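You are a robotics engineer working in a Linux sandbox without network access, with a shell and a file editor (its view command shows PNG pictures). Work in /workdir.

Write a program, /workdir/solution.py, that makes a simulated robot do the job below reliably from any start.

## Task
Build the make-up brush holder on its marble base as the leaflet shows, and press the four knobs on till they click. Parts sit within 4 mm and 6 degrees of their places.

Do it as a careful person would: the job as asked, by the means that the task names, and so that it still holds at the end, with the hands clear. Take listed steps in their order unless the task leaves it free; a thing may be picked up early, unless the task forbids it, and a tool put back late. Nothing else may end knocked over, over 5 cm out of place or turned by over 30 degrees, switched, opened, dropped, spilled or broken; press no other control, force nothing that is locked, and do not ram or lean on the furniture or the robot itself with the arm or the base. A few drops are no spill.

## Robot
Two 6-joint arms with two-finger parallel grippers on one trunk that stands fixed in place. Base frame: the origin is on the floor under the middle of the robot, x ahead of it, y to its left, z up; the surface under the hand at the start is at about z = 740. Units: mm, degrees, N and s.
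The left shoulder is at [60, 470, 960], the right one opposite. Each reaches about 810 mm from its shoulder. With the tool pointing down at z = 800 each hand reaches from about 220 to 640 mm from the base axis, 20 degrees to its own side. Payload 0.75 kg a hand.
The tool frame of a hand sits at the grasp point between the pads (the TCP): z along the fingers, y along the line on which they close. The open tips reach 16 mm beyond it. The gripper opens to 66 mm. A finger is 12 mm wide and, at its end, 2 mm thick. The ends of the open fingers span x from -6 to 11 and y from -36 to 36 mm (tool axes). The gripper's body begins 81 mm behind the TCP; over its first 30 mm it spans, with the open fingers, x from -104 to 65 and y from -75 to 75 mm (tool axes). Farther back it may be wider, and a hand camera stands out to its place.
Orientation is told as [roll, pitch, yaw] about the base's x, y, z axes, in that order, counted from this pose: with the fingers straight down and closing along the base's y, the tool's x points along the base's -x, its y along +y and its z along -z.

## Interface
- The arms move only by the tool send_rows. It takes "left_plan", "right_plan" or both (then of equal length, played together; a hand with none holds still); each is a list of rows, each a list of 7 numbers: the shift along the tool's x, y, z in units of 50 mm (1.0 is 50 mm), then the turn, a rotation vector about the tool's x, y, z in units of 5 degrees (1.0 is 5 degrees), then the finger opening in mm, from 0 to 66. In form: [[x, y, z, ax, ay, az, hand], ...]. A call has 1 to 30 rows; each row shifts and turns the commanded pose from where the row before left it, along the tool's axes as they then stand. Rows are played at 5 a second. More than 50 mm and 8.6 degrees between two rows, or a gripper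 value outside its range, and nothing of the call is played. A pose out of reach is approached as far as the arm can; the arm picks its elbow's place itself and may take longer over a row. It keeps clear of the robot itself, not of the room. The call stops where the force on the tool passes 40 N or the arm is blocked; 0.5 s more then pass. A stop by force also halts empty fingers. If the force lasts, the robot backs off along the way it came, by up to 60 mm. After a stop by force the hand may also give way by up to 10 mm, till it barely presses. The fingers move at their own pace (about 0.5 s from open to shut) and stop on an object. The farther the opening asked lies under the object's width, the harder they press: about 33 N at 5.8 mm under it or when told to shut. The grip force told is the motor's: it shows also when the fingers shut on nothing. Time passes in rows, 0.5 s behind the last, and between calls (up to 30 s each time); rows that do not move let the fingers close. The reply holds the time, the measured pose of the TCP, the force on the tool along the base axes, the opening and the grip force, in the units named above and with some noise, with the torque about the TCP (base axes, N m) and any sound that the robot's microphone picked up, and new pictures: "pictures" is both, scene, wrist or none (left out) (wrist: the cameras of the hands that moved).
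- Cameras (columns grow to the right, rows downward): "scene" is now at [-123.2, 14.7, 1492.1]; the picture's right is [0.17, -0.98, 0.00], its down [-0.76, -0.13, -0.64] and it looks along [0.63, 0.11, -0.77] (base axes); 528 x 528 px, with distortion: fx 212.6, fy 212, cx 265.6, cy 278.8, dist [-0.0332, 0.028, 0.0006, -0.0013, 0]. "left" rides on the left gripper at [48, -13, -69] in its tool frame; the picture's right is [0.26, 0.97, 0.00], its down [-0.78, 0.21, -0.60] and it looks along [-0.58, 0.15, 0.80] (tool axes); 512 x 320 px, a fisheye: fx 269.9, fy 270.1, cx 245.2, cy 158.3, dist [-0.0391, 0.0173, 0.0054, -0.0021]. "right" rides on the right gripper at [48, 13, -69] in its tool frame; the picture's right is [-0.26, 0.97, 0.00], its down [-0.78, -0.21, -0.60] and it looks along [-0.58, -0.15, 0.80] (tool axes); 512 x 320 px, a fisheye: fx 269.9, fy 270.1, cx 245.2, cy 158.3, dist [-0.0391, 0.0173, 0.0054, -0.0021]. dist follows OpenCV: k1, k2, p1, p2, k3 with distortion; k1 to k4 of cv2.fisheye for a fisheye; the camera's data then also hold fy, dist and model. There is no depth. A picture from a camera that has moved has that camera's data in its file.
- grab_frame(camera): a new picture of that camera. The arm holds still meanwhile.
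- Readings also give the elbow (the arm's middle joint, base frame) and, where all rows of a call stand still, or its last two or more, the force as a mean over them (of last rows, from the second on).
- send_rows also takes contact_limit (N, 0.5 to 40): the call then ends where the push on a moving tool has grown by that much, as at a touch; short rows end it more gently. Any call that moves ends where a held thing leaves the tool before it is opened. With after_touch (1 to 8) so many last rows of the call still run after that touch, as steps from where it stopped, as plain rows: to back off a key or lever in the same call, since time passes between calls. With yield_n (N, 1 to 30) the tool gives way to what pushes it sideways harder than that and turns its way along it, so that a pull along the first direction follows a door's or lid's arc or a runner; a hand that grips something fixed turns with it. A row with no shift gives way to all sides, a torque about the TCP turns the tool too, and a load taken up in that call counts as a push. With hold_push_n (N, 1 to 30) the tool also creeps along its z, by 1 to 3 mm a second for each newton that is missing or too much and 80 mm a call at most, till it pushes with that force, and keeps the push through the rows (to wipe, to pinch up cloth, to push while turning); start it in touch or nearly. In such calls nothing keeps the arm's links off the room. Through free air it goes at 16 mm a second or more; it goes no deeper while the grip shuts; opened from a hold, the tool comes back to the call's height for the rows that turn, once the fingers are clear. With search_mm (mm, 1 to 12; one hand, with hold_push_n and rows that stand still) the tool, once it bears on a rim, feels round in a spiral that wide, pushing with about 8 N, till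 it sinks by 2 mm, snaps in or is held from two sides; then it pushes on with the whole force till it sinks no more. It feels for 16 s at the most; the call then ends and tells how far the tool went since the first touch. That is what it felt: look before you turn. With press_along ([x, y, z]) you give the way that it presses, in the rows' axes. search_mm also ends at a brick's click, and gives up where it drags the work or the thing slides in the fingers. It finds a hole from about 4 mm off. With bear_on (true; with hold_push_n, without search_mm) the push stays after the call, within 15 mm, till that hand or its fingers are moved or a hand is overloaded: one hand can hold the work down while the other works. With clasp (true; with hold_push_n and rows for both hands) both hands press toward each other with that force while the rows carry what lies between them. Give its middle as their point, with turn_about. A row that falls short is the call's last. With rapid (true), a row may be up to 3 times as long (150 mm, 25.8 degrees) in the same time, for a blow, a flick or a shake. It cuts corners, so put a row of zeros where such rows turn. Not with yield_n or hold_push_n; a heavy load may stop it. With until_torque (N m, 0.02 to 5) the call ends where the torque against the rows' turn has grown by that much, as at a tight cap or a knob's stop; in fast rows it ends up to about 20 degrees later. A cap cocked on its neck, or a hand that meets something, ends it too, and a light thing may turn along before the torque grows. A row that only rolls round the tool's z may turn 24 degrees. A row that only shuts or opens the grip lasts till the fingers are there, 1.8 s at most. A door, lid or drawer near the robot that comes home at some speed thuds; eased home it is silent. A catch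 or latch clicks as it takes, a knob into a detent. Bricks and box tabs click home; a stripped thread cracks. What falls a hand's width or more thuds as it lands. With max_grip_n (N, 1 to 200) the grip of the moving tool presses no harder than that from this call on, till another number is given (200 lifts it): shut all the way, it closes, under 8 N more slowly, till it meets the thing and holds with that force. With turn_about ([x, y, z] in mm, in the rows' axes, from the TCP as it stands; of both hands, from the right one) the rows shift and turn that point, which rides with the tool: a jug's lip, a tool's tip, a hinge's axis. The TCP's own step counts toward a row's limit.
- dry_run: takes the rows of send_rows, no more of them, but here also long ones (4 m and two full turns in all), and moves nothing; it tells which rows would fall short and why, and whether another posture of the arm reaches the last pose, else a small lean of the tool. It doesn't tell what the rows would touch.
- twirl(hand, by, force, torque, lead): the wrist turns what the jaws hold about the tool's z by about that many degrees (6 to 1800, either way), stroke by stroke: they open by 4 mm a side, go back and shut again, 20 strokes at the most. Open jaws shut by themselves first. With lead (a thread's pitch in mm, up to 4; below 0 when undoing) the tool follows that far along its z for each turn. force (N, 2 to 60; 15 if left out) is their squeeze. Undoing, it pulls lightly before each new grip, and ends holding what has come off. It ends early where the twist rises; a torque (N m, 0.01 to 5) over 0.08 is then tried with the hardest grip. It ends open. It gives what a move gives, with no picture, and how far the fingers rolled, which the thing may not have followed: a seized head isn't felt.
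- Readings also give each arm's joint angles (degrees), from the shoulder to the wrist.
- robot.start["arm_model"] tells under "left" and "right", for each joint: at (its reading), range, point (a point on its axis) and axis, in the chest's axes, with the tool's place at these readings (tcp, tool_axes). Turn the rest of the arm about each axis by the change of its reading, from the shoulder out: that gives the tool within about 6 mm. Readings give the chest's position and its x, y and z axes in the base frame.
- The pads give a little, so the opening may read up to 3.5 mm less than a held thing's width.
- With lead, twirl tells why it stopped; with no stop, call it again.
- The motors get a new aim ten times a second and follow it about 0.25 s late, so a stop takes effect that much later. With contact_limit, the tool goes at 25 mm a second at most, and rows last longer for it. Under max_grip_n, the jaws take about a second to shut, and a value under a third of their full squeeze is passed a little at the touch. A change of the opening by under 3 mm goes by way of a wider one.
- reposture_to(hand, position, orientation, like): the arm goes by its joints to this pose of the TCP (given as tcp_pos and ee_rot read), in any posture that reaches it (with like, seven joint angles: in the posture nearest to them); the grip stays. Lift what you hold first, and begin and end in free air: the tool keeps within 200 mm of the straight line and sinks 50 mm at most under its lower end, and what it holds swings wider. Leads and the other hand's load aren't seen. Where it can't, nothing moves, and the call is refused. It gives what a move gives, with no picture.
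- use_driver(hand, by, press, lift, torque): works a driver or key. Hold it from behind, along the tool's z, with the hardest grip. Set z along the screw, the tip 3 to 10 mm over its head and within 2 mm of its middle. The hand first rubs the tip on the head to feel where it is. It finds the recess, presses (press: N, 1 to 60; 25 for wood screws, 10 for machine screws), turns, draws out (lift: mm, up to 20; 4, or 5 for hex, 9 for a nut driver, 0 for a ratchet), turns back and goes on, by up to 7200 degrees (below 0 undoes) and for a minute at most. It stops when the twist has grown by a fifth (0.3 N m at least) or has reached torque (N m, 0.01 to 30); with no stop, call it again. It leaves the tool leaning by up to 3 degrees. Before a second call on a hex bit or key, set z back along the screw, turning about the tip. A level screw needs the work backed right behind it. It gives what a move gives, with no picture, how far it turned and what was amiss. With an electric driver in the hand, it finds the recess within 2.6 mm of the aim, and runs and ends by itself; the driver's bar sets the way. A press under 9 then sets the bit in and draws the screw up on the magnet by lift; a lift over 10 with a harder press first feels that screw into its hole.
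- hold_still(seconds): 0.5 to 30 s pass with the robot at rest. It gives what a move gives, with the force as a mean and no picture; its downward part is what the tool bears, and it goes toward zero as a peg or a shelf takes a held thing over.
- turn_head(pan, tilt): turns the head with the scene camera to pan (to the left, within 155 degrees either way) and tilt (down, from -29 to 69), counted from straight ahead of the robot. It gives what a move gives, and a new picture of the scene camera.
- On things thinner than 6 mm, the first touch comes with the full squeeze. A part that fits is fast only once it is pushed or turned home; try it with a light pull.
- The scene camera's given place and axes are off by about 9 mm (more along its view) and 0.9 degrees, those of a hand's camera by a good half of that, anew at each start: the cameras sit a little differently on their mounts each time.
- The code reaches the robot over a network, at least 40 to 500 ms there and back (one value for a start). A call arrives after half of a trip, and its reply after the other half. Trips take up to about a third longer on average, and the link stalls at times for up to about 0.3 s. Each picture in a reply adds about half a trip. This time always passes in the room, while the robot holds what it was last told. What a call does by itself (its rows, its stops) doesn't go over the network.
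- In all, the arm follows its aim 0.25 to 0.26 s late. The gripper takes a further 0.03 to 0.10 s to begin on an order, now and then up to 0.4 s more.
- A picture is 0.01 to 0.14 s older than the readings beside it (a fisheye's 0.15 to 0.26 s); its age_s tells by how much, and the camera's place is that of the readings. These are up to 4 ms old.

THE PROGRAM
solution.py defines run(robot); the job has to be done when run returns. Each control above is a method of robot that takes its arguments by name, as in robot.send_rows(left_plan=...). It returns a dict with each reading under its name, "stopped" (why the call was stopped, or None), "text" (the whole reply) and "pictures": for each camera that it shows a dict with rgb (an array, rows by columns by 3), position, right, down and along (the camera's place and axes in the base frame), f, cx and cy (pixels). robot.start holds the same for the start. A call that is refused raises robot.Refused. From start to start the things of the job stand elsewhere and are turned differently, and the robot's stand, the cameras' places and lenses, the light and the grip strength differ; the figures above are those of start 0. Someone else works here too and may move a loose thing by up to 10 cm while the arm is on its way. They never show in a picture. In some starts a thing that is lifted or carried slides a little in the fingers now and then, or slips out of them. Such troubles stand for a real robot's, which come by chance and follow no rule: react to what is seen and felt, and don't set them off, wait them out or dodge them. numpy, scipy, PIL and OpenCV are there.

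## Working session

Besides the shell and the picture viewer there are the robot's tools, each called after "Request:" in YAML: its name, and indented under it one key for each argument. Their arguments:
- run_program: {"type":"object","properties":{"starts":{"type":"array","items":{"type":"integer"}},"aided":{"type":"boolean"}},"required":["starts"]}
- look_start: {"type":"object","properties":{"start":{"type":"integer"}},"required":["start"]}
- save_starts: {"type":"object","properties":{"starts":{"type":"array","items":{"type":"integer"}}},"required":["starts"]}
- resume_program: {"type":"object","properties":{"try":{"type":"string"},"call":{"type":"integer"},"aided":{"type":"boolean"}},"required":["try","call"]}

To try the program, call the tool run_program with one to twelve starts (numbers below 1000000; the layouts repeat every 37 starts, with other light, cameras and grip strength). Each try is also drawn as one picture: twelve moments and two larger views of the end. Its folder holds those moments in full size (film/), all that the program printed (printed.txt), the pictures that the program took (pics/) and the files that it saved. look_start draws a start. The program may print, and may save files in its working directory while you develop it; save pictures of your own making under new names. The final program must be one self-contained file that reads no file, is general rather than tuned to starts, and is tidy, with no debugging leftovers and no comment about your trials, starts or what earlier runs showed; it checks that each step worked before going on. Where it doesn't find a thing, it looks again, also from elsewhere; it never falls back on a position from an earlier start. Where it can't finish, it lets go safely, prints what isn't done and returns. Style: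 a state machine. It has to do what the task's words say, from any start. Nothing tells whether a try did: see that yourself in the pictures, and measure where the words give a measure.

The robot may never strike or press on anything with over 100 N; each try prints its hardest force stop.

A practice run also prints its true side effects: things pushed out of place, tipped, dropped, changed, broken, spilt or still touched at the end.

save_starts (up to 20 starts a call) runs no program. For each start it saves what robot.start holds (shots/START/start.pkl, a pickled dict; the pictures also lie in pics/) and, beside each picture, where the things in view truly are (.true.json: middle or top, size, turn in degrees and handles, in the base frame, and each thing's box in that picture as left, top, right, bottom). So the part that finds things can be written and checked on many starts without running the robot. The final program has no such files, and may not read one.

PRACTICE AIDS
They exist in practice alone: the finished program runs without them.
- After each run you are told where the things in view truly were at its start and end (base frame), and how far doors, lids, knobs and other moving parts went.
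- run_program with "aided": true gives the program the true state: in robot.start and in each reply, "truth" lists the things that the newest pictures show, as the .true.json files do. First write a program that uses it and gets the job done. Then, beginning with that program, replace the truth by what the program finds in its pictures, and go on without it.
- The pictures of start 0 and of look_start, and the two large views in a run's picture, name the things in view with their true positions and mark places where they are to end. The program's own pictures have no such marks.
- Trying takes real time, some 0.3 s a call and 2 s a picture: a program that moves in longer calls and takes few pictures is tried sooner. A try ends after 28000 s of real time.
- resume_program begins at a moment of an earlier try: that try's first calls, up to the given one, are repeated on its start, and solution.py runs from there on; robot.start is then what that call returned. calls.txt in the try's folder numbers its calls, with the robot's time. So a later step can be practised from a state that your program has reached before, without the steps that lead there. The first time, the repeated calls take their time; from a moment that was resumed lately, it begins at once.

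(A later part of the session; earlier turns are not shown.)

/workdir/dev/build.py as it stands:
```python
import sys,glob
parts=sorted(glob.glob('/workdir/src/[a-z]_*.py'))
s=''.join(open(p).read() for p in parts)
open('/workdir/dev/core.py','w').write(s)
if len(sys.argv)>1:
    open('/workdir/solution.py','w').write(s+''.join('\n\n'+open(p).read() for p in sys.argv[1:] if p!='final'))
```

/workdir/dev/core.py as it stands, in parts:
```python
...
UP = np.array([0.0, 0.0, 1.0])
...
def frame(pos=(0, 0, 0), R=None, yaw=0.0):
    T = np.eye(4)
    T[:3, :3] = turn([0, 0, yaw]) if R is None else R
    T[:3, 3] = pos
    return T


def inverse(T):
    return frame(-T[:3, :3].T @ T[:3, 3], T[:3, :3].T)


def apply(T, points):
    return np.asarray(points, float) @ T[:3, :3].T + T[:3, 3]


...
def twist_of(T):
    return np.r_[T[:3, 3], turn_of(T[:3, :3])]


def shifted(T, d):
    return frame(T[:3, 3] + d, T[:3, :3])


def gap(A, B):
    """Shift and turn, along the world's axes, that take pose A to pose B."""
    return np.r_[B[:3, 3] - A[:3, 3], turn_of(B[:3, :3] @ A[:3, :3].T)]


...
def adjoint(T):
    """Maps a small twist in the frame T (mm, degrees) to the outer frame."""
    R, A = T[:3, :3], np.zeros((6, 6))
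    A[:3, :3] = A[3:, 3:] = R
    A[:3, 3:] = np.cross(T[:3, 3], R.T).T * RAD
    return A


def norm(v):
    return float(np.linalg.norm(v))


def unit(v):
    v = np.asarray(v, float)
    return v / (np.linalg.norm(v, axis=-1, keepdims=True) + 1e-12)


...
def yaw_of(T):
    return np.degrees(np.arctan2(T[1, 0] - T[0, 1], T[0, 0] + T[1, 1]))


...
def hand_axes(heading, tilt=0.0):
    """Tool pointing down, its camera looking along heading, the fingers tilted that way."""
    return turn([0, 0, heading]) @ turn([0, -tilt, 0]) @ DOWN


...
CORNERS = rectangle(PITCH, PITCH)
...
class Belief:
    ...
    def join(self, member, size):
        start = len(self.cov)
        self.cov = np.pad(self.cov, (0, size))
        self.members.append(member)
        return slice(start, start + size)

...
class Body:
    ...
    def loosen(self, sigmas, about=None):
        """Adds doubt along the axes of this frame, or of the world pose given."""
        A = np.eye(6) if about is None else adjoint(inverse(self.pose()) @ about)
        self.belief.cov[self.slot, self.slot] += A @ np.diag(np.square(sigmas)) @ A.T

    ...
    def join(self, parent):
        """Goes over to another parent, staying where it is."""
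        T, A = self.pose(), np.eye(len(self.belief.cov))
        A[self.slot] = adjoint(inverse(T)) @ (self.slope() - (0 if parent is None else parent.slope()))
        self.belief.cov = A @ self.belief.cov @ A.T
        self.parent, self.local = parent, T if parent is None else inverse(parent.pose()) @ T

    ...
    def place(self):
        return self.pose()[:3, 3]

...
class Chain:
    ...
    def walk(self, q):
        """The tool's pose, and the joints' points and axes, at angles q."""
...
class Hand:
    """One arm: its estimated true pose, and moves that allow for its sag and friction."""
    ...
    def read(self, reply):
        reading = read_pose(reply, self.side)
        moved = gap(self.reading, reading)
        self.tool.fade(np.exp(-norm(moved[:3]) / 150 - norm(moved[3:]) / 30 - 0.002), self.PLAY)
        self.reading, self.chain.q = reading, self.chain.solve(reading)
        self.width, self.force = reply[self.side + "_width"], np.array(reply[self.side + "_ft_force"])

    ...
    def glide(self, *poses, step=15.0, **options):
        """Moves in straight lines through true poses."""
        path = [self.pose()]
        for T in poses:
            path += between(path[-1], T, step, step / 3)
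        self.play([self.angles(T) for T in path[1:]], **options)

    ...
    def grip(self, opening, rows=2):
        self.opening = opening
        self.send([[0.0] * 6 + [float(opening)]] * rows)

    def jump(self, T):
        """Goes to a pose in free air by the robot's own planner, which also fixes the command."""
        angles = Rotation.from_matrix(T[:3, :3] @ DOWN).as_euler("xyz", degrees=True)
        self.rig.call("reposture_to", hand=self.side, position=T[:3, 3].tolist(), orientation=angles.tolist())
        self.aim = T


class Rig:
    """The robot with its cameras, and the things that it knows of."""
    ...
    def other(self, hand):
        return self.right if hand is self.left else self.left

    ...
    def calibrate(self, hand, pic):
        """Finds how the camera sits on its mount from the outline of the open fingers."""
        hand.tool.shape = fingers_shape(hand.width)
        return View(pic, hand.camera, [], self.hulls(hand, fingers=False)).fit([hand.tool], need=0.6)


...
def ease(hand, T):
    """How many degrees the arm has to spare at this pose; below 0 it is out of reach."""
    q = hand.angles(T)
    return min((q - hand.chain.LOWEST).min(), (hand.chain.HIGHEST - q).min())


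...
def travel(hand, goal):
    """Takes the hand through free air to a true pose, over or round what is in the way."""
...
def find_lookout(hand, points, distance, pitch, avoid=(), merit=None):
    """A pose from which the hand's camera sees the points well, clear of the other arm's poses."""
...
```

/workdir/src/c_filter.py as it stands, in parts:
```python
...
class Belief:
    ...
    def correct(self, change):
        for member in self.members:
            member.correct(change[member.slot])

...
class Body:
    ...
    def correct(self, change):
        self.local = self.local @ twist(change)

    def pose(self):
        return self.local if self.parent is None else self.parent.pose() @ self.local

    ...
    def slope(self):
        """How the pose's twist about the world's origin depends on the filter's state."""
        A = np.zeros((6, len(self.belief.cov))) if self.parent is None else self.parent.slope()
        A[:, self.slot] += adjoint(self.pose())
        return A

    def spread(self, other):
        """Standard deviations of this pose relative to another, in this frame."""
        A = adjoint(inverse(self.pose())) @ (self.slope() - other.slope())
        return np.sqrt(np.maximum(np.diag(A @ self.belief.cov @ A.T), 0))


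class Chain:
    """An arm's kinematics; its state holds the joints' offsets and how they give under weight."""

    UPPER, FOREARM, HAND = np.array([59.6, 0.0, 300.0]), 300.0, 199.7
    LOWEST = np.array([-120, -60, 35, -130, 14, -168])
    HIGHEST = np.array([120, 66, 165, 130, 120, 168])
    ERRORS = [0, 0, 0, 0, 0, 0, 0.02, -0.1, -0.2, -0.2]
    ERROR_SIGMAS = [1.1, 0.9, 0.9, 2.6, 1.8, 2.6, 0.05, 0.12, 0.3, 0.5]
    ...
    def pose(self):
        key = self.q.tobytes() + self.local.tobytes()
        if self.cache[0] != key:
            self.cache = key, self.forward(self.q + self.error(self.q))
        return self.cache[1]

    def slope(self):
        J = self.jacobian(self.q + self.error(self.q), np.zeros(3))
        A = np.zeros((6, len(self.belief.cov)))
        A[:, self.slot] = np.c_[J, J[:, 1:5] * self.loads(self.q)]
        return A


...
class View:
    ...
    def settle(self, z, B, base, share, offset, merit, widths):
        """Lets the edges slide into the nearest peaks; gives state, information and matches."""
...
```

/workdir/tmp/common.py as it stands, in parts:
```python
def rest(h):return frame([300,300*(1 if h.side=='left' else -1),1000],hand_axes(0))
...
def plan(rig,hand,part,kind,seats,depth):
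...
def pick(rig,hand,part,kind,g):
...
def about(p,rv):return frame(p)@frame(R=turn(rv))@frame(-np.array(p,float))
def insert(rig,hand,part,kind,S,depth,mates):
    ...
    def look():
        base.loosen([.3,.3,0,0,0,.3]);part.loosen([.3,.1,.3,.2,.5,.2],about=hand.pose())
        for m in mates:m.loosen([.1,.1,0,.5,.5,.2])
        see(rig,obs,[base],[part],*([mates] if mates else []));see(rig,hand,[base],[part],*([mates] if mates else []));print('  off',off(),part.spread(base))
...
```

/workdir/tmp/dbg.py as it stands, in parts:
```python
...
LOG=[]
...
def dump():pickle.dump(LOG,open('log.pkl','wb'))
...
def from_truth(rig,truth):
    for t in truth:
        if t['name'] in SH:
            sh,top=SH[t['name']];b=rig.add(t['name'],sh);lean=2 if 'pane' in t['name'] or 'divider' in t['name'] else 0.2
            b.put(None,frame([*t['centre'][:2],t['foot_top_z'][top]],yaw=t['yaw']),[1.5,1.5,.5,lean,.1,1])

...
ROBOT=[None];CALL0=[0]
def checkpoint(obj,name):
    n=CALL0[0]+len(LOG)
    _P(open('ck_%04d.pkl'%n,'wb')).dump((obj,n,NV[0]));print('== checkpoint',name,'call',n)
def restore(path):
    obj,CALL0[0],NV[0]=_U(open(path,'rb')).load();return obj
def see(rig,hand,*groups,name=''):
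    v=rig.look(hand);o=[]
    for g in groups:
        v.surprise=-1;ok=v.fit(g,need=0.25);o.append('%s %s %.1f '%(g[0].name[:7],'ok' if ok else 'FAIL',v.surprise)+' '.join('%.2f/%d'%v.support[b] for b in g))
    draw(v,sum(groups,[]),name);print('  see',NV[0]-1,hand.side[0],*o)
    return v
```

```bash
cd /workdir; python - <<'E'
s=open('src/c_filter.py').read()
s=s.replace('''    def spread(self, other):
        """Standard deviations of this pose relative to another, in this frame."""
        A = adjoint(inverse(self.pose())) @ (self.slope() - other.slope())
        return np.sqrt(np.maximum(np.diag(A @ self.belief.cov @ A.T), 0))
''','''    def spread(self, other):
        """Standard deviations of this pose relative to another, in this frame."""
        A = adjoint(inverse(self.pose())) @ (self.slope() - other.slope())
        return np.sqrt(np.maximum(np.diag(A @ self.belief.cov @ A.T), 0))

    def pin(self, other, local, sigmas):
        """Takes in that this frame stands at a known pose in another."""
        into, cov = inverse(self.pose()), self.belief.cov
        A = adjoint(into) @ (self.slope() - other.slope())
        gain = cov @ A.T @ np.linalg.inv(A @ cov @ A.T + np.diag(np.square(sigmas)))
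        self.belief.correct(gain @ twist_of(into @ other.pose() @ local))
        self.belief.cov = cov - gain @ A @ cov
''')
open('src/c_filter.py','w').write(s)
open('tmp/e6.py','w').write('''
def corner_pose(corner,tilt,inset,height):
    s=np.sign(corner[:2])
    return frame([*(-s*inset),height])@about(corner,[-s[1]*tilt[1],s[0]*tilt[0],0])
def run(robot):
  ROBOT[0]=robot
  try:
    rig,g,S=restore('/workdir/runs/012_start19/ck_0017.pkl');L,R=rig.hands;base=rig.things[0];part=R.load
    v=insert(rig,R,part,'post',S,12,[]);tool,off,look,up,seat=[v[k] for k in('tool','off','look','up','seat')]
    rng=np.random.default_rng(0)
    for trial in range(8):
        sx,sy=((1,1),(1,-1),(-1,1),(-1,-1))[trial%4]
        p=np.array([7.85*sx,7.85*sy,0]);e=frame([*rng.normal(0,.7,2)*(trial>3),0]);E=lambda i,h,t=6:tool(e@corner_pose(p,(t,t),i,12+h))
        print('--',trial,sx,sy,e[:2,3],'ease',ease(R,E(2.5,3)))
        R.glide(E(2.5,3));R.settle(E(2.5,3),tip=apply(part.local,p),slack=(1,1.2));print('hover',off(p))
        R.glide(E(2.5,-1.5),step=1.5,free=False,push=-1*UP);print('down ',off(p))
        R.glide(E(-1.5,-3),step=1,free=False,push=-2*UP);print('slide',off(p))
        R.glide(E(-1,-6,4),step=1.5,free=False,push=-2*UP);print('in   ',off(p))
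        if off(p)[2]<9:
            R.glide(tool(up(3)),tool(up(-1)),step=2,free=False,push=-3*UP);print('home ',off())
        R.glide(shifted(R.pose(),(18-off()[2])*UP),step=3,free=False);R.glide(tool(up(20)));look()
  finally:dump()
''')
E
python dev/build.py tmp/dbg.py tmp/common.py tmp/e6.py; ls runs/012_start19/ck*
```

```text
runs/012_start19/ck_0017.pkl
runs/012_start19/ck_0021.pkl
```

Request:
resume_program:
  try: "012_start19"
  call: 17

```text
start 19: the program ran to its end; ended at 177 s after 101 calls; force stops 0; side effects: none; picture: runs/013_start19/film.png
truly, at the start (base frame, mm): marble base middle [320.0, 65.0, 748.0], turned 10.0 degrees; pink pane middle [455.0, 403.0, 795.0], turned -7.0 degrees; pink pane middle [451.0, 363.0, 795.0], turned -7.0 degrees; pink pane middle [446.0, 323.0, 795.0], turned -7.0 degrees; pink pane middle [441.0, 283.0, 795.0], turned -7.0 degrees; white divider middle [437.0, 244.0, 793.0], turned -7.0 degrees; teal divider middle [432.0, 204.0, 793.0], turned -7.0 degrees; grooved post middle [422.0, -75.0, 808.0], turned -75.0 degrees; grooved post middle [437.0, -130.0, 808.0], turned -75.0 degrees; grooved post middle [451.0, -184.0, 808.0], turned -75.0 degrees; grooved post middle [465.0, -238.0, 808.0], turned -75.0 degrees; top frame middle [333.0, -129.0, 764.0], turned -75.0 degrees; pearl knob middle [440.0, 39.0, 749.0], turned -118.0 degrees; pearl knob middle [317.0, -270.0, 758.0], turned -5.0 degrees; pearl knob middle [395.0, -46.0, 758.0], turned 177.0 degrees; pearl knob middle [517.0, -300.0, 749.0], turned 126.0 degrees
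truly, at the end (base frame, mm): marble base middle [320.0, 65.0, 748.0], turned 10.0 degrees; pink pane middle [455.0, 403.0, 795.0], turned -7.0 degrees; pink pane middle [451.0, 363.0, 795.0], turned -7.0 degrees; pink pane middle [446.0, 323.0, 795.0], turned -7.0 degrees; pink pane middle [441.0, 283.0, 795.0], turned -7.0 degrees; white divider middle [437.0, 244.0, 793.0], turned -7.0 degrees; teal divider middle [432.0, 204.0, 793.0], turned -7.0 degrees; grooved post middle [422.0, -75.0, 808.0], turned -75.0 degrees; grooved post middle [437.0, -130.0, 808.0], turned -75.0 degrees; grooved post middle [451.0, -184.0, 808.0], turned -75.0 degrees; grooved post middle [465.0, -238.0, 808.0], turned -75.0 degrees; top frame middle [333.0, -129.0, 764.0], turned -75.0 degrees; pearl knob middle [440.0, 39.0, 749.0], turned -118.0 degrees; pearl knob middle [317.0, -270.0, 758.0], turned -5.0 degrees; pearl knob middle [395.0, -46.0, 758.0], turned 177.0 degrees; pane board middle [443.0, 302.0, 752.0], turned -97.0 degrees
6 -5.8  3.2 -6.8 -5.8  0.4]
slide [-4.7 -7.3 -4.  -7.9 -5.2  0.4]
in    [-5.1 -4.9 -6.9 -5.8 -3.7  0.7]
home  [ -3.   -7.5 -12.1  -2.   -0.1   1. ]
  see 11 l marble  ok 0.8 0.80/39 grooved FAIL 2.5 0.15/10
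  see 12 r marble  FAIL -1.0 0.00/0 grooved FAIL 0.6 0.05/6
  off [-2.5 -2.2 15.5 -0.5  0.6  0.1] [1.   2.1  0.93 1.17 0.47 0.69]
-- 3 -1 -1 [0. 0.] ease 18.35945162672691
hover [ 2.3  2.3 14.2  5.9 -5.8 -0.3]
down  [ 0.5 -0.7  6.   5.2 -5.9  0.4]
slide [-5.3 -6.6 -4.6  4.6 -5.6  0.8]
in    [-2.7 -4.7 -1.4  3.3 -4.3  0.5]
home  [ -3.5  -8.  -13.   -1.8   0.1   0.7]
  see 13 l marble  ok 0.6 0.81/39 grooved FAIL 1.6 0.11/10
  see 14 r marble  FAIL -1.0 0.00/0 grooved FAIL 0.2 0.06/6
  off [-1.3  0.7 17.9 -0.1  0.2  0.1] [1.06 2.26 0.99 1.27 0.51 0.71]
-- 4 1 1 [-0.49 -0.89] ease -3.392410944706004
hover [-3.1 -3.7 14.8 -6.   6.   0. ]
down  [-3.4 -6.7  6.7 -6.7  6.2  0. ]
slide [ 1.3 -4.9  2.2 -7.3  6.   0.1]
in    [ 1.7 -4.7  1.1 -5.3  3.8  0.7]
home  [ -2.   -8.4 -12.4  -1.8   0.2   1.2]
  see 15 l marble  ok 1.4 0.82/41 grooved FAIL 0.8 0.10/11
  see 16 r marble  FAIL -1.0 0.00/0 grooved FAIL 0.3 0.06/6
  off [ 0.7 -0.8 19.7 -0.1 -0.1  0.3] [1.11 2.42 1.03 1.37 0.55 0.74]
-- 5 1 -1 [-0.44  0.03] ease 11.293830612662717
hover [-3.6  4.4 15.3  6.2  5.5  0.5]
down  [-6.7 -0.4  3.2  5.1  6.6  0.2]
slide [-3.7 -8.  -4.6  4.1  6.3  0.5]
in    [ -5.5 -11.  -13.7   1.8   5.2   0.1]
home  [ -8.3 -13.4 -27.8  -3.    1.7   0.7]
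  see 17 l marble  ok 0.6 0.81/42 grooved FAIL 2.7 0.10/11
  see 18 r marble  FAIL -1.0 0.00/0 grooved FAIL 0.6 0.07/6
  off [ 1.2  1.6 25.7  0.1  0.   0. ] [1.17 2.56 1.08 1.46 0.58 0.77]
-- 6 -1 1 [-1.63 -0.15] ease 13.7199711191072
hover [-1.9 -6.3  9.4 -6.6 -5.4 -0.1]
down  [ 1.6 -3.9  7.1 -6.3 -6.2  0.5]
slide [-4.3 -6.7 -2.7 -7.4 -5.4  0.5]
in    [-5.  -5.4 -4.6 -5.3 -3.8  0.9]
home  [ -3.3 -11.1 -14.4  -2.3   0.    1.1]
  see 19 l marble  ok 0.1 0.81/41 grooved FAIL 0.2 0.08/11
  see 20 r marble  FAIL -1.0 0.00/0 grooved FAIL 0.4 0.06/6
  off [ 0.8  0.7 20.6  0.3 -0.3  0.1] [1.22 2.69 1.12 1.54 0.61 0.79]
-- 7 -1 -1 [-0.87 -0.51] ease 18.636701162453598
hover [ 1.9  1.2 13.8  6.  -6.  -0.1]
down  [ 1.2 -1.5  3.6  5.2 -6.   0.6]
slide [-5.2 -9.6 -8.2  4.1 -5.5  0.8]
in    [-2.5 -6.3 -0.4  3.2 -4.2  0.4]
home  [ -4.  -10.  -13.5  -2.    0.3   0.6]
  see 21 l marble  ok 0.2 0.81/40 grooved FAIL 0.7 0.11/11
  see 22 r marble  FAIL -1.0 0.00/0 grooved FAIL 0.2 0.06/6
  off [ 0.2 -0.4 18.6 -0.1  0.1  0. ] [1.26 2.82 1.16 1.62 0.65 0.82]
```

```bash
cd /workdir; sed -n 1,30p runs/012_start19/calls.txt | tr '\n' ';'; echo; for r in 006_start4 006_start8 006_start19 011_start19 012_start19 013_start19; do echo $r; ls -l --time-style=full-iso runs/$r | awk '{print $7,$9}' | sed -n '2,4p;$p' | cut -c1-8,19- | tr '\n' ' '; tail -1 runs/$r/calls.txt; ls -l --time-style=full-iso runs/$r/pics | awk '{print $7}' | sort | sed -n '2p;$p'| cut -c1-8; done; python - <<'E'
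import pickle
L=pickle.load(open('runs/012_start19/log.pkl','rb'))
print([(i+1,l['reply']['t']) for i,l in enumerate(L[:22])])
E
```

```text
1 1.4 s reposture_to;2 3.0 s reposture_to;3 3.1 s dry_run;4 6.5 s send_rows;5 7.2 s send_rows;6 7.5 s dry_run;7 10.9 s send_rows;8 11.0 s dry_run;9 14.0 s send_rows;10 14.7 s send_rows;11 15.0 s dry_run;12 18.3 s send_rows;13 18.6 s dry_run;14 21.3 s send_rows;15 22.1 s send_rows;16 23.4 s send_rows;17 24.1 s send_rows;18 25.6 s send_rows;19 27.3 s send_rows;20 28.9 s send_rows;21 30.0 s send_rows;22 30.8 s send_rows;23 31.0 s dry_run;24 36.6 s send_rows;25 37.0 s dry_run;26 40.6 s send_rows;27 41.3 s send_rows;28 42.2 s send_rows;29 43.1 s send_rows;30 61.3 s send_rows;
006_start4
00:00:00 calls.txt 11:43:28 film 00:00:00 film.png 11:39:26 solution.py 140 153.5 s send_rows
00:00:00
00:00:00
006_start8
00:00:00 calls.txt 11:44:06 film 00:00:00 film.png 11:39:26 solution.py 140 192.5 s send_rows
00:00:00
00:00:00
006_start19
00:00:00 calls.txt 11:43:30 film 00:00:00 film.png 11:39:26 solution.py 140 158.3 s send_rows
00:00:00
00:00:00
011_start19
00:00:00 calls.txt 12:22:47 ck_0018.pkl 12:25:02 ck_0076.pkl 12:30:20 v035.jpg 185 282.5 s send_rows
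00:00:00
00:00:00
012_start19
00:00:00 calls.txt 12:35:31 ck_0017.pkl 12:35:53 ck_0021.pkl 12:39:46 v022.jpg 78 161.7 s send_rows
00:00:00
00:00:00
013_start19
00:00:00 calls.txt 12:49:29 film 00:00:00 film.png 12:49:14 v022.jpg 118 177.1 s send_rows
00:00:00
00:00:00
[(1, 1.4), (2, 3.0), (3, 6.5), (4, 7.2), (5, 10.9), (6, 14.0), (7, 14.7), (8, 18.3), (9, 21.3), (10, 22.1), (11, 23.4), (12, 24.1), (13, 25.6), (14, 27.3), (15, 28.9), (16, 30.0), (17, 30.8), (18, 36.6), (19, 40.6), (20, 41.3), (21, 42.2), (22, 43.1)]
```

```bash
cd /workdir; python - <<'E'
s=open('tmp/dbg.py').read()
s=s.replace("    n=CALL0[0]+len(LOG)\n","    n=CALL0[0]+len(LOG)+DRY[0]\n")
s+='''
DRY=[0]
_can=Hand.can_play
def _cp(self,a):
    DRY[0]+=1;return _can(self,a)
Hand.can_play=_cp
import os
def variant(tag):
    os.makedirs('/tmp/var',exist_ok=True)
    for k in range(99):
        try:os.mkdir('/tmp/var/%s_%d'%(tag,k));return k
        except FileExistsError:pass
'''
open('tmp/dbg.py','w').write(s)
s=open('tmp/common.py').read()
s+='''def corner_pose(corner,tilt,inset,height):
    s=np.sign(corner[:2])
    return frame([*(-s*inset),height])@about(corner,[-s[1]*tilt[1],s[0]*tilt[0],0])
def begin(robot):
    rig=Rig(robot);from_truth(rig,robot.start['truth']);base=rig.things[0]
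    for h in rig.hands:rig.calibrate(h,robot.start['pictures'][h.side]);h.jump(rest(h))
    for h in rig.hands[::-1]:
        travel(h,find_lookout(h,np.array([base.place()+UP]),220,45));see(rig,h,[base]);travel(h,rest(h))
    return rig,*rig.hands,base,lambda n:[t for t in rig.things if t.name==n]
'''
open('tmp/common.py','w').write(s)
open('tmp/e7.py','w').write('''
def posts(robot,k):
    rig,L,R,base,N=begin(robot)
    part=N('grooved post')[0]
    c=sorted(CORNERS,key=lambda c:-norm(apply(base.pose(),[*c,0])-R.chain.shoulder))[k//2]
    g,S=plan(rig,R,part,'post',[frame([*c,-12],yaw=k) for k in range(0,360,90)],12)
    pick(rig,R,part,'post',g)
    v=insert(rig,R,part,'post',S,12,[]);tool,off,look,up,seat=[v[k] for k in('tool','off','look','up','seat')]
    f=k%2;print('wrist dir',unit(apply(inverse(seat()),R.chain.walk(R.chain.q)[1][3])),'f',f)
    for trial in range(8):
        sx,sy=((1,1),(1,-1),(-1,1),(-1,-1))[trial%4]
        p=np.array([7.85*sx,7.85*sy,0]);E=lambda i,h,t=6:tool(corner_pose(p,(t,t),i,12+h))
        if ease(R,E(2.5,3))<0:continue
        R.glide(E(2.5,3));R.settle(E(2.5,3),tip=apply(part.local,p),slack=(1,1.2));o=[off(p)[:3]]
        R.glide(E(2.5,-1.5),step=1.5,free=False);o+=[off(p)[:3]]
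        R.glide(E(-1.5,-3),step=1,free=False,push=-f*UP);o+=[off(p)[:3]]
        R.glide(E(-1,-6,4),step=1.5,free=False,push=-f*UP);o+=[off(p)[:3]]
        if off(p)[2]<9.5:
            R.glide(tool(up(3)),tool(up(-1)),step=2,free=False,push=-2*UP);o+=[off()]
        print('RES',sx,sy,*o)
        R.glide(shifted(R.pose(),(20-off()[2])*UP),step=4,free=False);R.glide(tool(up(20)))
        if trial%2==0:look()
def white(robot,k):
    rig,L,R,base,N=begin(robot)
    part=N('white divider')[0];g,S=plan(rig,L,part,'white',[frame([0,0,-8],yaw=k) for k in range(0,360,90)],8)
    pick(rig,L,part,'white',g)
    v=insert(rig,L,part,'white',S,8,[]);tool,off,look,up,seat=[v[k] for k in('tool','off','look','up','seat')]
    roll=(0,8)[k%2];f=(1,2)[k//2%2];print('roll',roll,'f',f,'wrist dir',unit(apply(inverse(seat()),L.chain.walk(L.chain.q)[1][3])),'shoulder',unit(apply(inverse(seat()),L.chain.shoulder)))
    for trial in range(8):
        sx,sy=np.sign(g[0,3]),(1,-1)[trial%2]
        p=np.array([38.5*sx,1.5*sy,0]);E=lambda i,j,h,t=4,r=roll:tool(corner_pose(p,(t,r),np.array([i,j]),8+h))
        j=1.5
        L.glide(E(3,j,3));L.settle(E(3,j,3),tip=apply(part.local,p),slack=(.8,1.2));o=[off(p)[:3]]
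        L.glide(E(3,j,-1),step=1.5,free=False);o+=[off(p)[:3]]
        L.glide(E(3,-2,-2),step=.8,free=False,push=-f*UP);o+=[off(p)[:3]]
        L.glide(E(-1.5,0,-3,4,0),step=1,free=False,push=-f*UP);o+=[off(p)[:3]]
        if off(p)[2]<6.5:
            L.glide(E(-1.5,0,-4,0,0),tool(up(-1)),step=1.5,free=False,push=-3*UP);o+=[off()]
        print('RES',sx,sy,*o)
        L.glide(shifted(L.pose(),(16-off()[2])*UP),step=4,free=False);L.glide(tool(up(16)))
        if trial%2==0:look()
def drag(robot,k):
    rig,L,R,base,N=begin(robot)
    travel(L,find_lookout(L,np.array([base.place()+UP]),170,55));see(rig,L,[base])
    goal=np.array([400,base.place()[1],757.]);best=(-1e9,)
    for a in range(0,360,90):
      for y in(-44,44):
        for hd in(90,-90):
          for t in(0,12,24):
            g=frame(yaw=a)@frame([56.1,y,-6],hand_axes(hd,t))@frame([-4,0,-16]);G=base.pose()@g
            e=min(ease(L,G),ease(L,shifted(G,goal-base.place())))
            sc=min(e,15)-t*.3-norm(G[:2,3]-goal[:2])*.2
            if e>0 and sc>best[0]:best=(sc,g,e,t)
    g=best[1];print('drag',best[2:]);G=lambda b=0:base.pose()@g@frame([0,0,-b])
    L.opening=30;travel(L,G(50));see(rig,L,[base]);L.opening=18;L.glide(G(14));see(rig,L,[base]);L.settle(G(14),slack=(1,1.5));L.glide(G(),step=4,free=False);print(gap(G(),L.pose()))
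    L.grip(0,5);print('width',L.width)
    base.join(L.tool);d=goal-base.place();d[2]=0
    L.glide(shifted(L.pose(),d),step=8,free=False);print('after',base.place(),L.force,L.width,yaw_of(base.pose()))
    L.glide(L.pose(),free=False);L.grip(16,3);base.join(None);base.loosen([5,5,.5,.1,.1,8]);L.glide(shifted(L.pose(),50*UP),step=6,free=False)
    L.grip(66);see(rig,L,[base]);print(base.place(),yaw_of(base.pose()));travel(L,rest(L))
def run(robot):
  ROBOT[0]=robot
  try:
    if robot.start['truth'][0]['centre'][0]>330:drag(robot,0)
    else:
        k=variant('e7');print('variant',k)
        posts(robot,k) if k<6 else white(robot,k-6)
  finally:dump()
''')
E
python dev/build.py tmp/dbg.py tmp/common.py tmp/e7.py
```

```text
(no output)
```

Request:
run_program:
  starts: [19,56,93,130,167,204,241,278,315,352,0,18]
  aided: true

```text
start 19: the program crashed; ended at 38 s after 32 calls; force stops 0; side effects: bh post0 is still touched; bh post0 does not stay where it was left; picture: runs/014_start19/film.png
truly, at the start (base frame, mm): marble base middle [320.0, 65.0, 748.0], turned 10.0 degrees; pink pane middle [455.0, 403.0, 795.0], turned -7.0 degrees; pink pane middle [451.0, 363.0, 795.0], turned -7.0 degrees; pink pane middle [446.0, 323.0, 795.0], turned -7.0 degrees; pink pane middle [441.0, 283.0, 795.0], turned -7.0 degrees; white divider middle [437.0, 244.0, 793.0], turned -7.0 degrees; teal divider middle [432.0, 204.0, 793.0], turned -7.0 degrees; grooved post middle [422.0, -75.0, 808.0], turned -75.0 degrees; grooved post middle [437.0, -130.0, 808.0], turned -75.0 degrees; grooved post middle [451.0, -184.0, 808.0], turned -75.0 degrees; grooved post middle [465.0, -238.0, 808.0], turned -75.0 degrees; top frame middle [333.0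, -129.0, 764.0], turned -75.0 degrees; pearl knob middle [440.0, 39.0, 749.0], turned -118.0 degrees; pearl knob middle [317.0, -270.0, 758.0], turned -5.0 degrees; pearl knob middle [395.0, -46.0, 758.0], turned 177.0 degrees; pearl knob middle [517.0, -300.0, 749.0], turned 126.0 degrees
truly, at the end (base frame, mm): marble base middle [320.0, 65.0, 748.0], turned 10.0 degrees; pink pane middle [455.0, 403.0, 795.0], turned -7.0 degrees; pink pane middle [451.0, 363.0, 795.0], turned -7.0 degrees; pink pane middle [446.0, 323.0, 795.0], turned -7.0 degrees; pink pane middle [441.0, 283.0, 795.0], turned -7.0 degrees; white divider middle [437.0, 244.0, 793.0], turned -7.0 degrees; teal divider middle [432.0, 204.0, 793.0], turned -7.0 degrees; grooved post middle [269.0, 99.0, 827.0], turned 11.0 degrees; grooved post middle [437.0, -130.0, 808.0], turned -75.0 degrees; grooved post middle [451.0, -184.0, 808.0], turned -75.0 degrees; grooved post middle [465.0, -238.0, 808.0], turned -75.0 degrees; top frame middle [333.0, -129.0, 764.0], turned -75.0 degrees; pearl knob middle [440.0, 39.0, 749.0], turned -118.0 degrees; pearl knob middle [317.0, -270.0, 758.0], turned -5.0 degrees; pearl knob middle [395.0, -46.0, 758.0], turned 177.0 degrees; pane board middle [443.0, 302.0, 752.0], turned -97.0 degrees
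variant 3
  see 0 r marble  ok 2.6 0.92/66
  see 1 l marble  ok 1.8 0.92/66
plan post [23.8  18.04 13.13 40.  ]
  see 2 r grooved ok 1.3 0.71/20
  see 3 r grooved ok 2.1 0.62/20
picked post 15.2 [ 0.86 -0.34 -0.36 -0.08 -0.08  0.09]
  see 4 r grooved ok 1.0 0.70/17
  inhand [-0.35  0.06  0.52 -0.16  0.29 -0.32]
Traceback (most recent call last):
  File "solution.py", line 1197, in run
    posts(robot,k) if k<6 else white(robot,k-6)
    ~~~~~^^^^^^^^^
  File "solution.py", line 1138, in posts
    v=insert(rig,R,part,'post',S,12,[]);tool,off,look,up,seat=[v[k] for k in('tool','off','look','up','seat')]
  File "solution.py", line 1109, in insert
    travel(obs,find_lookout(obs,pts,170,35,[tool(up(0))]))
    ~~~~~~^^^^^^^^^^^^^^^^^^^^^^^^^^^^^^^^^^^^^^^^^^^^^^^^
  File "solution.py", line 969, in travel
    raise Trouble(f"no free way for the {hand.side} arm")
<run_path>.Trouble: no free way for the left arm

start 56: the program crashed; ended at 38 s after 31 calls; force stops 0; side effects: bh lower is still touched; picture: runs/014_start56/film.png
truly, at the start (base frame, mm): marble base middle [320.0, 65.0, 748.0], turned 10.0 degrees; pink pane middle [455.0, 402.0, 795.0], turned -7.0 degrees; pink pane middle [451.0, 363.0, 795.0], turned -7.0 degrees; pink pane middle [446.0, 323.0, 795.0], turned -7.0 degrees; pink pane middle [441.0, 283.0, 795.0], turned -7.0 degrees; white divider middle [437.0, 244.0, 793.0], turned -7.0 degrees; teal divider middle [432.0, 204.0, 793.0], turned -7.0 degrees; grooved post middle [422.0, -76.0, 808.0], turned -75.0 degrees; grooved post middle [437.0, -130.0, 808.0], turned -75.0 degrees; grooved post middle [451.0, -184.0, 808.0], turned -75.0 degrees; grooved post middle [465.0, -238.0, 808.0], turned -75.0 degrees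; top frame middle [333.0, -129.0, 764.0], turned -75.0 degrees; pearl knob middle [317.0, -270.0, 758.0], turned -5.0 degrees; pearl knob middle [395.0, -47.0, 758.0], turned 177.0 degrees; post board middle [374.0, -175.0, 751.0], turned -75.0 degrees; pane board middle [444.0, 302.0, 752.0], turned -97.0 degrees
truly, at the end (base frame, mm): marble base middle [320.0, 65.0, 748.0], turned 10.0 degrees; pink pane middle [455.0, 402.0, 795.0], turned -7.0 degrees; pink pane middle [451.0, 363.0, 795.0], turned -7.0 degrees; pink pane middle [446.0, 323.0, 795.0], turned -7.0 degrees; pink pane middle [441.0, 283.0, 795.0], turned -7.0 degrees; white divider middle [318.0, 65.0, 811.0], turned -80.0 degrees; teal divider middle [432.0, 204.0, 793.0], turned -7.0 degrees; grooved post middle [422.0, -76.0, 808.0], turned -75.0 degrees; grooved post middle [437.0, -130.0, 808.0], turned -75.0 degrees; grooved post middle [451.0, -184.0, 808.0], turned -75.0 degrees; grooved post middle [465.0, -238.0, 808.0], turned -75.0 degrees; top frame middle [333.0, -129.0, 764.0], turned -75.0 degrees; pearl knob middle [440.0, 39.0, 749.0], turned -118.0 degrees; pearl knob middle [317.0, -270.0, 758.0], turned -5.0 degrees; pearl knob middle [395.0, -47.0, 758.0], turned 177.0 degrees; pearl knob middle [517.0, -300.0, 749.0], turned 126.0 degrees
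variant 9
  see 0 r marble  ok 2.6 0.93/65
  see 1 l marble  ok 1.7 0.91/66
plan white [ 0.   28.69 15.57 40.  ]
  see 2 l white d ok 1.3 0.64/15
  see 3 l white d ok 0.8 0.58/18
picked white 1.8 [ 0.24 -0.   -1.06  0.14 -0.03 -0.27]
  see 4 l white d ok 0.8 0.73/10
  inhand [-0.32  0.    0.31 -0.07  0.56 -0.14]
Traceback (most recent call last):
  File "solution.py", line 1197, in run
    posts(robot,k) if k<6 else white(robot,k-6)
                               ~~~~~^^^^^^^^^^^
  File "solution.py", line 1157, in white
    v=insert(rig,L,part,'white',S,8,[]);tool,off,look,up,seat=[v[k] for k in('tool','off','look','up','seat')]
  File "solution.py", line 1109, in insert
    travel(obs,find_lookout(obs,pts,170,35,[tool(up(0))]))
    ~~~~~~^^^^^^^^^^^^^^^^^^^^^^^^^^^^^^^^^^^^^^^^^^^^^^^^
  File "solution.py", line 969, in travel
    raise Trouble(f"no free way for the {hand.side} arm")
<run_path>.Trouble: no free way for the right arm

start 93: the program crashed; ended at 46 s after 31 calls; force stops 0; side effects: bh lower is still touched; picture: runs/014_start93/film.png
truly, at the start (base frame, mm): marble base middle [320.0, 65.0, 748.0], turned 10.0 degrees; pink pane middle [455.0, 403.0, 795.0], turned -7.0 degrees; pink pane middle [451.0, 363.0, 795.0], turned -7.0 degrees; pink pane middle [446.0, 323.0, 795.0], turned -7.0 degrees; pink pane middle [441.0, 283.0, 795.0], turned -7.0 degrees; white divider middle [437.0, 244.0, 793.0], turned -7.0 degrees; teal divider middle [432.0, 204.0, 793.0], turned -7.0 degrees; grooved post middle [422.0, -75.0, 808.0], turned -75.0 degrees; grooved post middle [437.0, -130.0, 808.0], turned -75.0 degrees; grooved post middle [451.0, -184.0, 808.0], turned -75.0 degrees; grooved post middle [465.0, -238.0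, 808.0], turned -75.0 degrees; top frame middle [333.0, -129.0, 764.0], turned -75.0 degrees; pearl knob middle [440.0, 39.0, 749.0], turned -118.0 degrees; pearl knob middle [317.0, -270.0, 758.0], turned -5.0 degrees; pearl knob middle [395.0, -46.0, 758.0], turned 177.0 degrees; pearl knob middle [517.0, -300.0, 749.0], turned 126.0 degrees
truly, at the end (base frame, mm): marble base middle [320.0, 65.0, 748.0], turned 10.0 degrees; pink pane middle [455.0, 403.0, 795.0], turned -7.0 degrees; pink pane middle [451.0, 363.0, 795.0], turned -7.0 degrees; pink pane middle [446.0, 323.0, 795.0], turned -7.0 degrees; pink pane middle [441.0, 283.0, 795.0], turned -7.0 degrees; white divider middle [321.0, 63.0, 806.0], turned -80.0 degrees; teal divider middle [432.0, 204.0, 793.0], turned -7.0 degrees; grooved post middle [422.0, -75.0, 808.0], turned -75.0 degrees; grooved post middle [437.0, -130.0, 808.0], turned -75.0 degrees; grooved post middle [451.0, -184.0, 808.0], turned -75.0 degrees; grooved post middle [465.0, -238.0, 808.0], turned -75.0 degrees; top frame middle [333.0, -129.0, 764.0], turned -75.0 degrees; pearl knob middle [440.0, 39.0, 749.0], turned -118.0 degrees; pearl knob middle [317.0, -270.0, 758.0], turned -5.0 degrees; pearl knob middle [395.0, -46.0, 758.0], turned 177.0 degrees; pearl knob middle [517.0, -300.0, 749.0], turned 126.0 degrees
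variant 8
  see 0 r marble  ok 2.7 0.92/63
  see 1 l marble  ok 1.8 0.92/64
plan white [ 0.   28.71 15.57 40.  ]
  see 2 l white d ok 1.3 0.63/18
  see 3 l white d ok 0.7 0.60/19
picked white 2.0 [-0.27  0.01 -0.8  -0.19  0.19  0.49]
  see 4 l white d ok 3.5 0.52/11
  inhand [ 3.29 -0.09 -2.28  0.28 -3.28  0.64]
Traceback (most recent call last):
  File "solution.py", line 1197, in run
    posts(robot,k) if k<6 else white(robot,k-6)
                               ~~~~~^^^^^^^^^^^
  File "solution.py", line 1157, in white
    v=insert(rig,L,part,'white',S,8,[]);tool,off,look,up,seat=[v[k] for k in('tool','off','look','up','seat')]
  File "solution.py", line 1109, in insert
    travel(obs,find_lookout(obs,pts,170,35,[tool(up(0))]))
    ~~~~~~^^^^^^^^^^^^^^^^^^^^^^^^^^^^^^^^^^^^^^^^^^^^^^^^
  File "solution.py", line 969, in travel
    raise Trouble(f"no free way for the {hand.side} arm")
<run_path>.Trouble: no free way for the right arm

start 130: the program crashed; ended at 40 s after 36 calls; force stops 0; side effects: bh lower is still touched; bh lower does not stay where it was left; picture: runs/014_start130/film.png
truly, at the start (base frame, mm): marble base middle [320.0, 65.0, 748.0], turned 10.0 degrees; pink pane middle [455.0, 402.0, 795.0], turned -7.0 degrees; pink pane middle [451.0, 363.0, 795.0], turned -7.0 degrees; pink pane middle [446.0, 323.0, 795.0], turned -7.0 degrees; pink pane middle [441.0, 283.0, 795.0], turned -7.0 degrees; white divider middle [437.0, 244.0, 793.0], turned -7.0 degrees; teal divider middle [432.0, 204.0, 793.0], turned -7.0 degrees; grooved post middle [422.0, -76.0, 808.0], turned -75.0 degrees; grooved post middle [437.0, -130.0, 808.0], turned -75.0 degrees; grooved post middle [451.0, -184.0, 808.0], turned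 -75.0 degrees; grooved post middle [465.0, -238.0, 808.0], turned -75.0 degrees; top frame middle [333.0, -129.0, 764.0], turned -75.0 degrees; pearl knob middle [440.0, 39.0, 749.0], turned -118.0 degrees; pearl knob middle [317.0, -270.0, 758.0], turned -5.0 degrees; pearl knob middle [395.0, -47.0, 758.0], turned 177.0 degrees; pearl knob middle [517.0, -300.0, 749.0], turned 126.0 degrees
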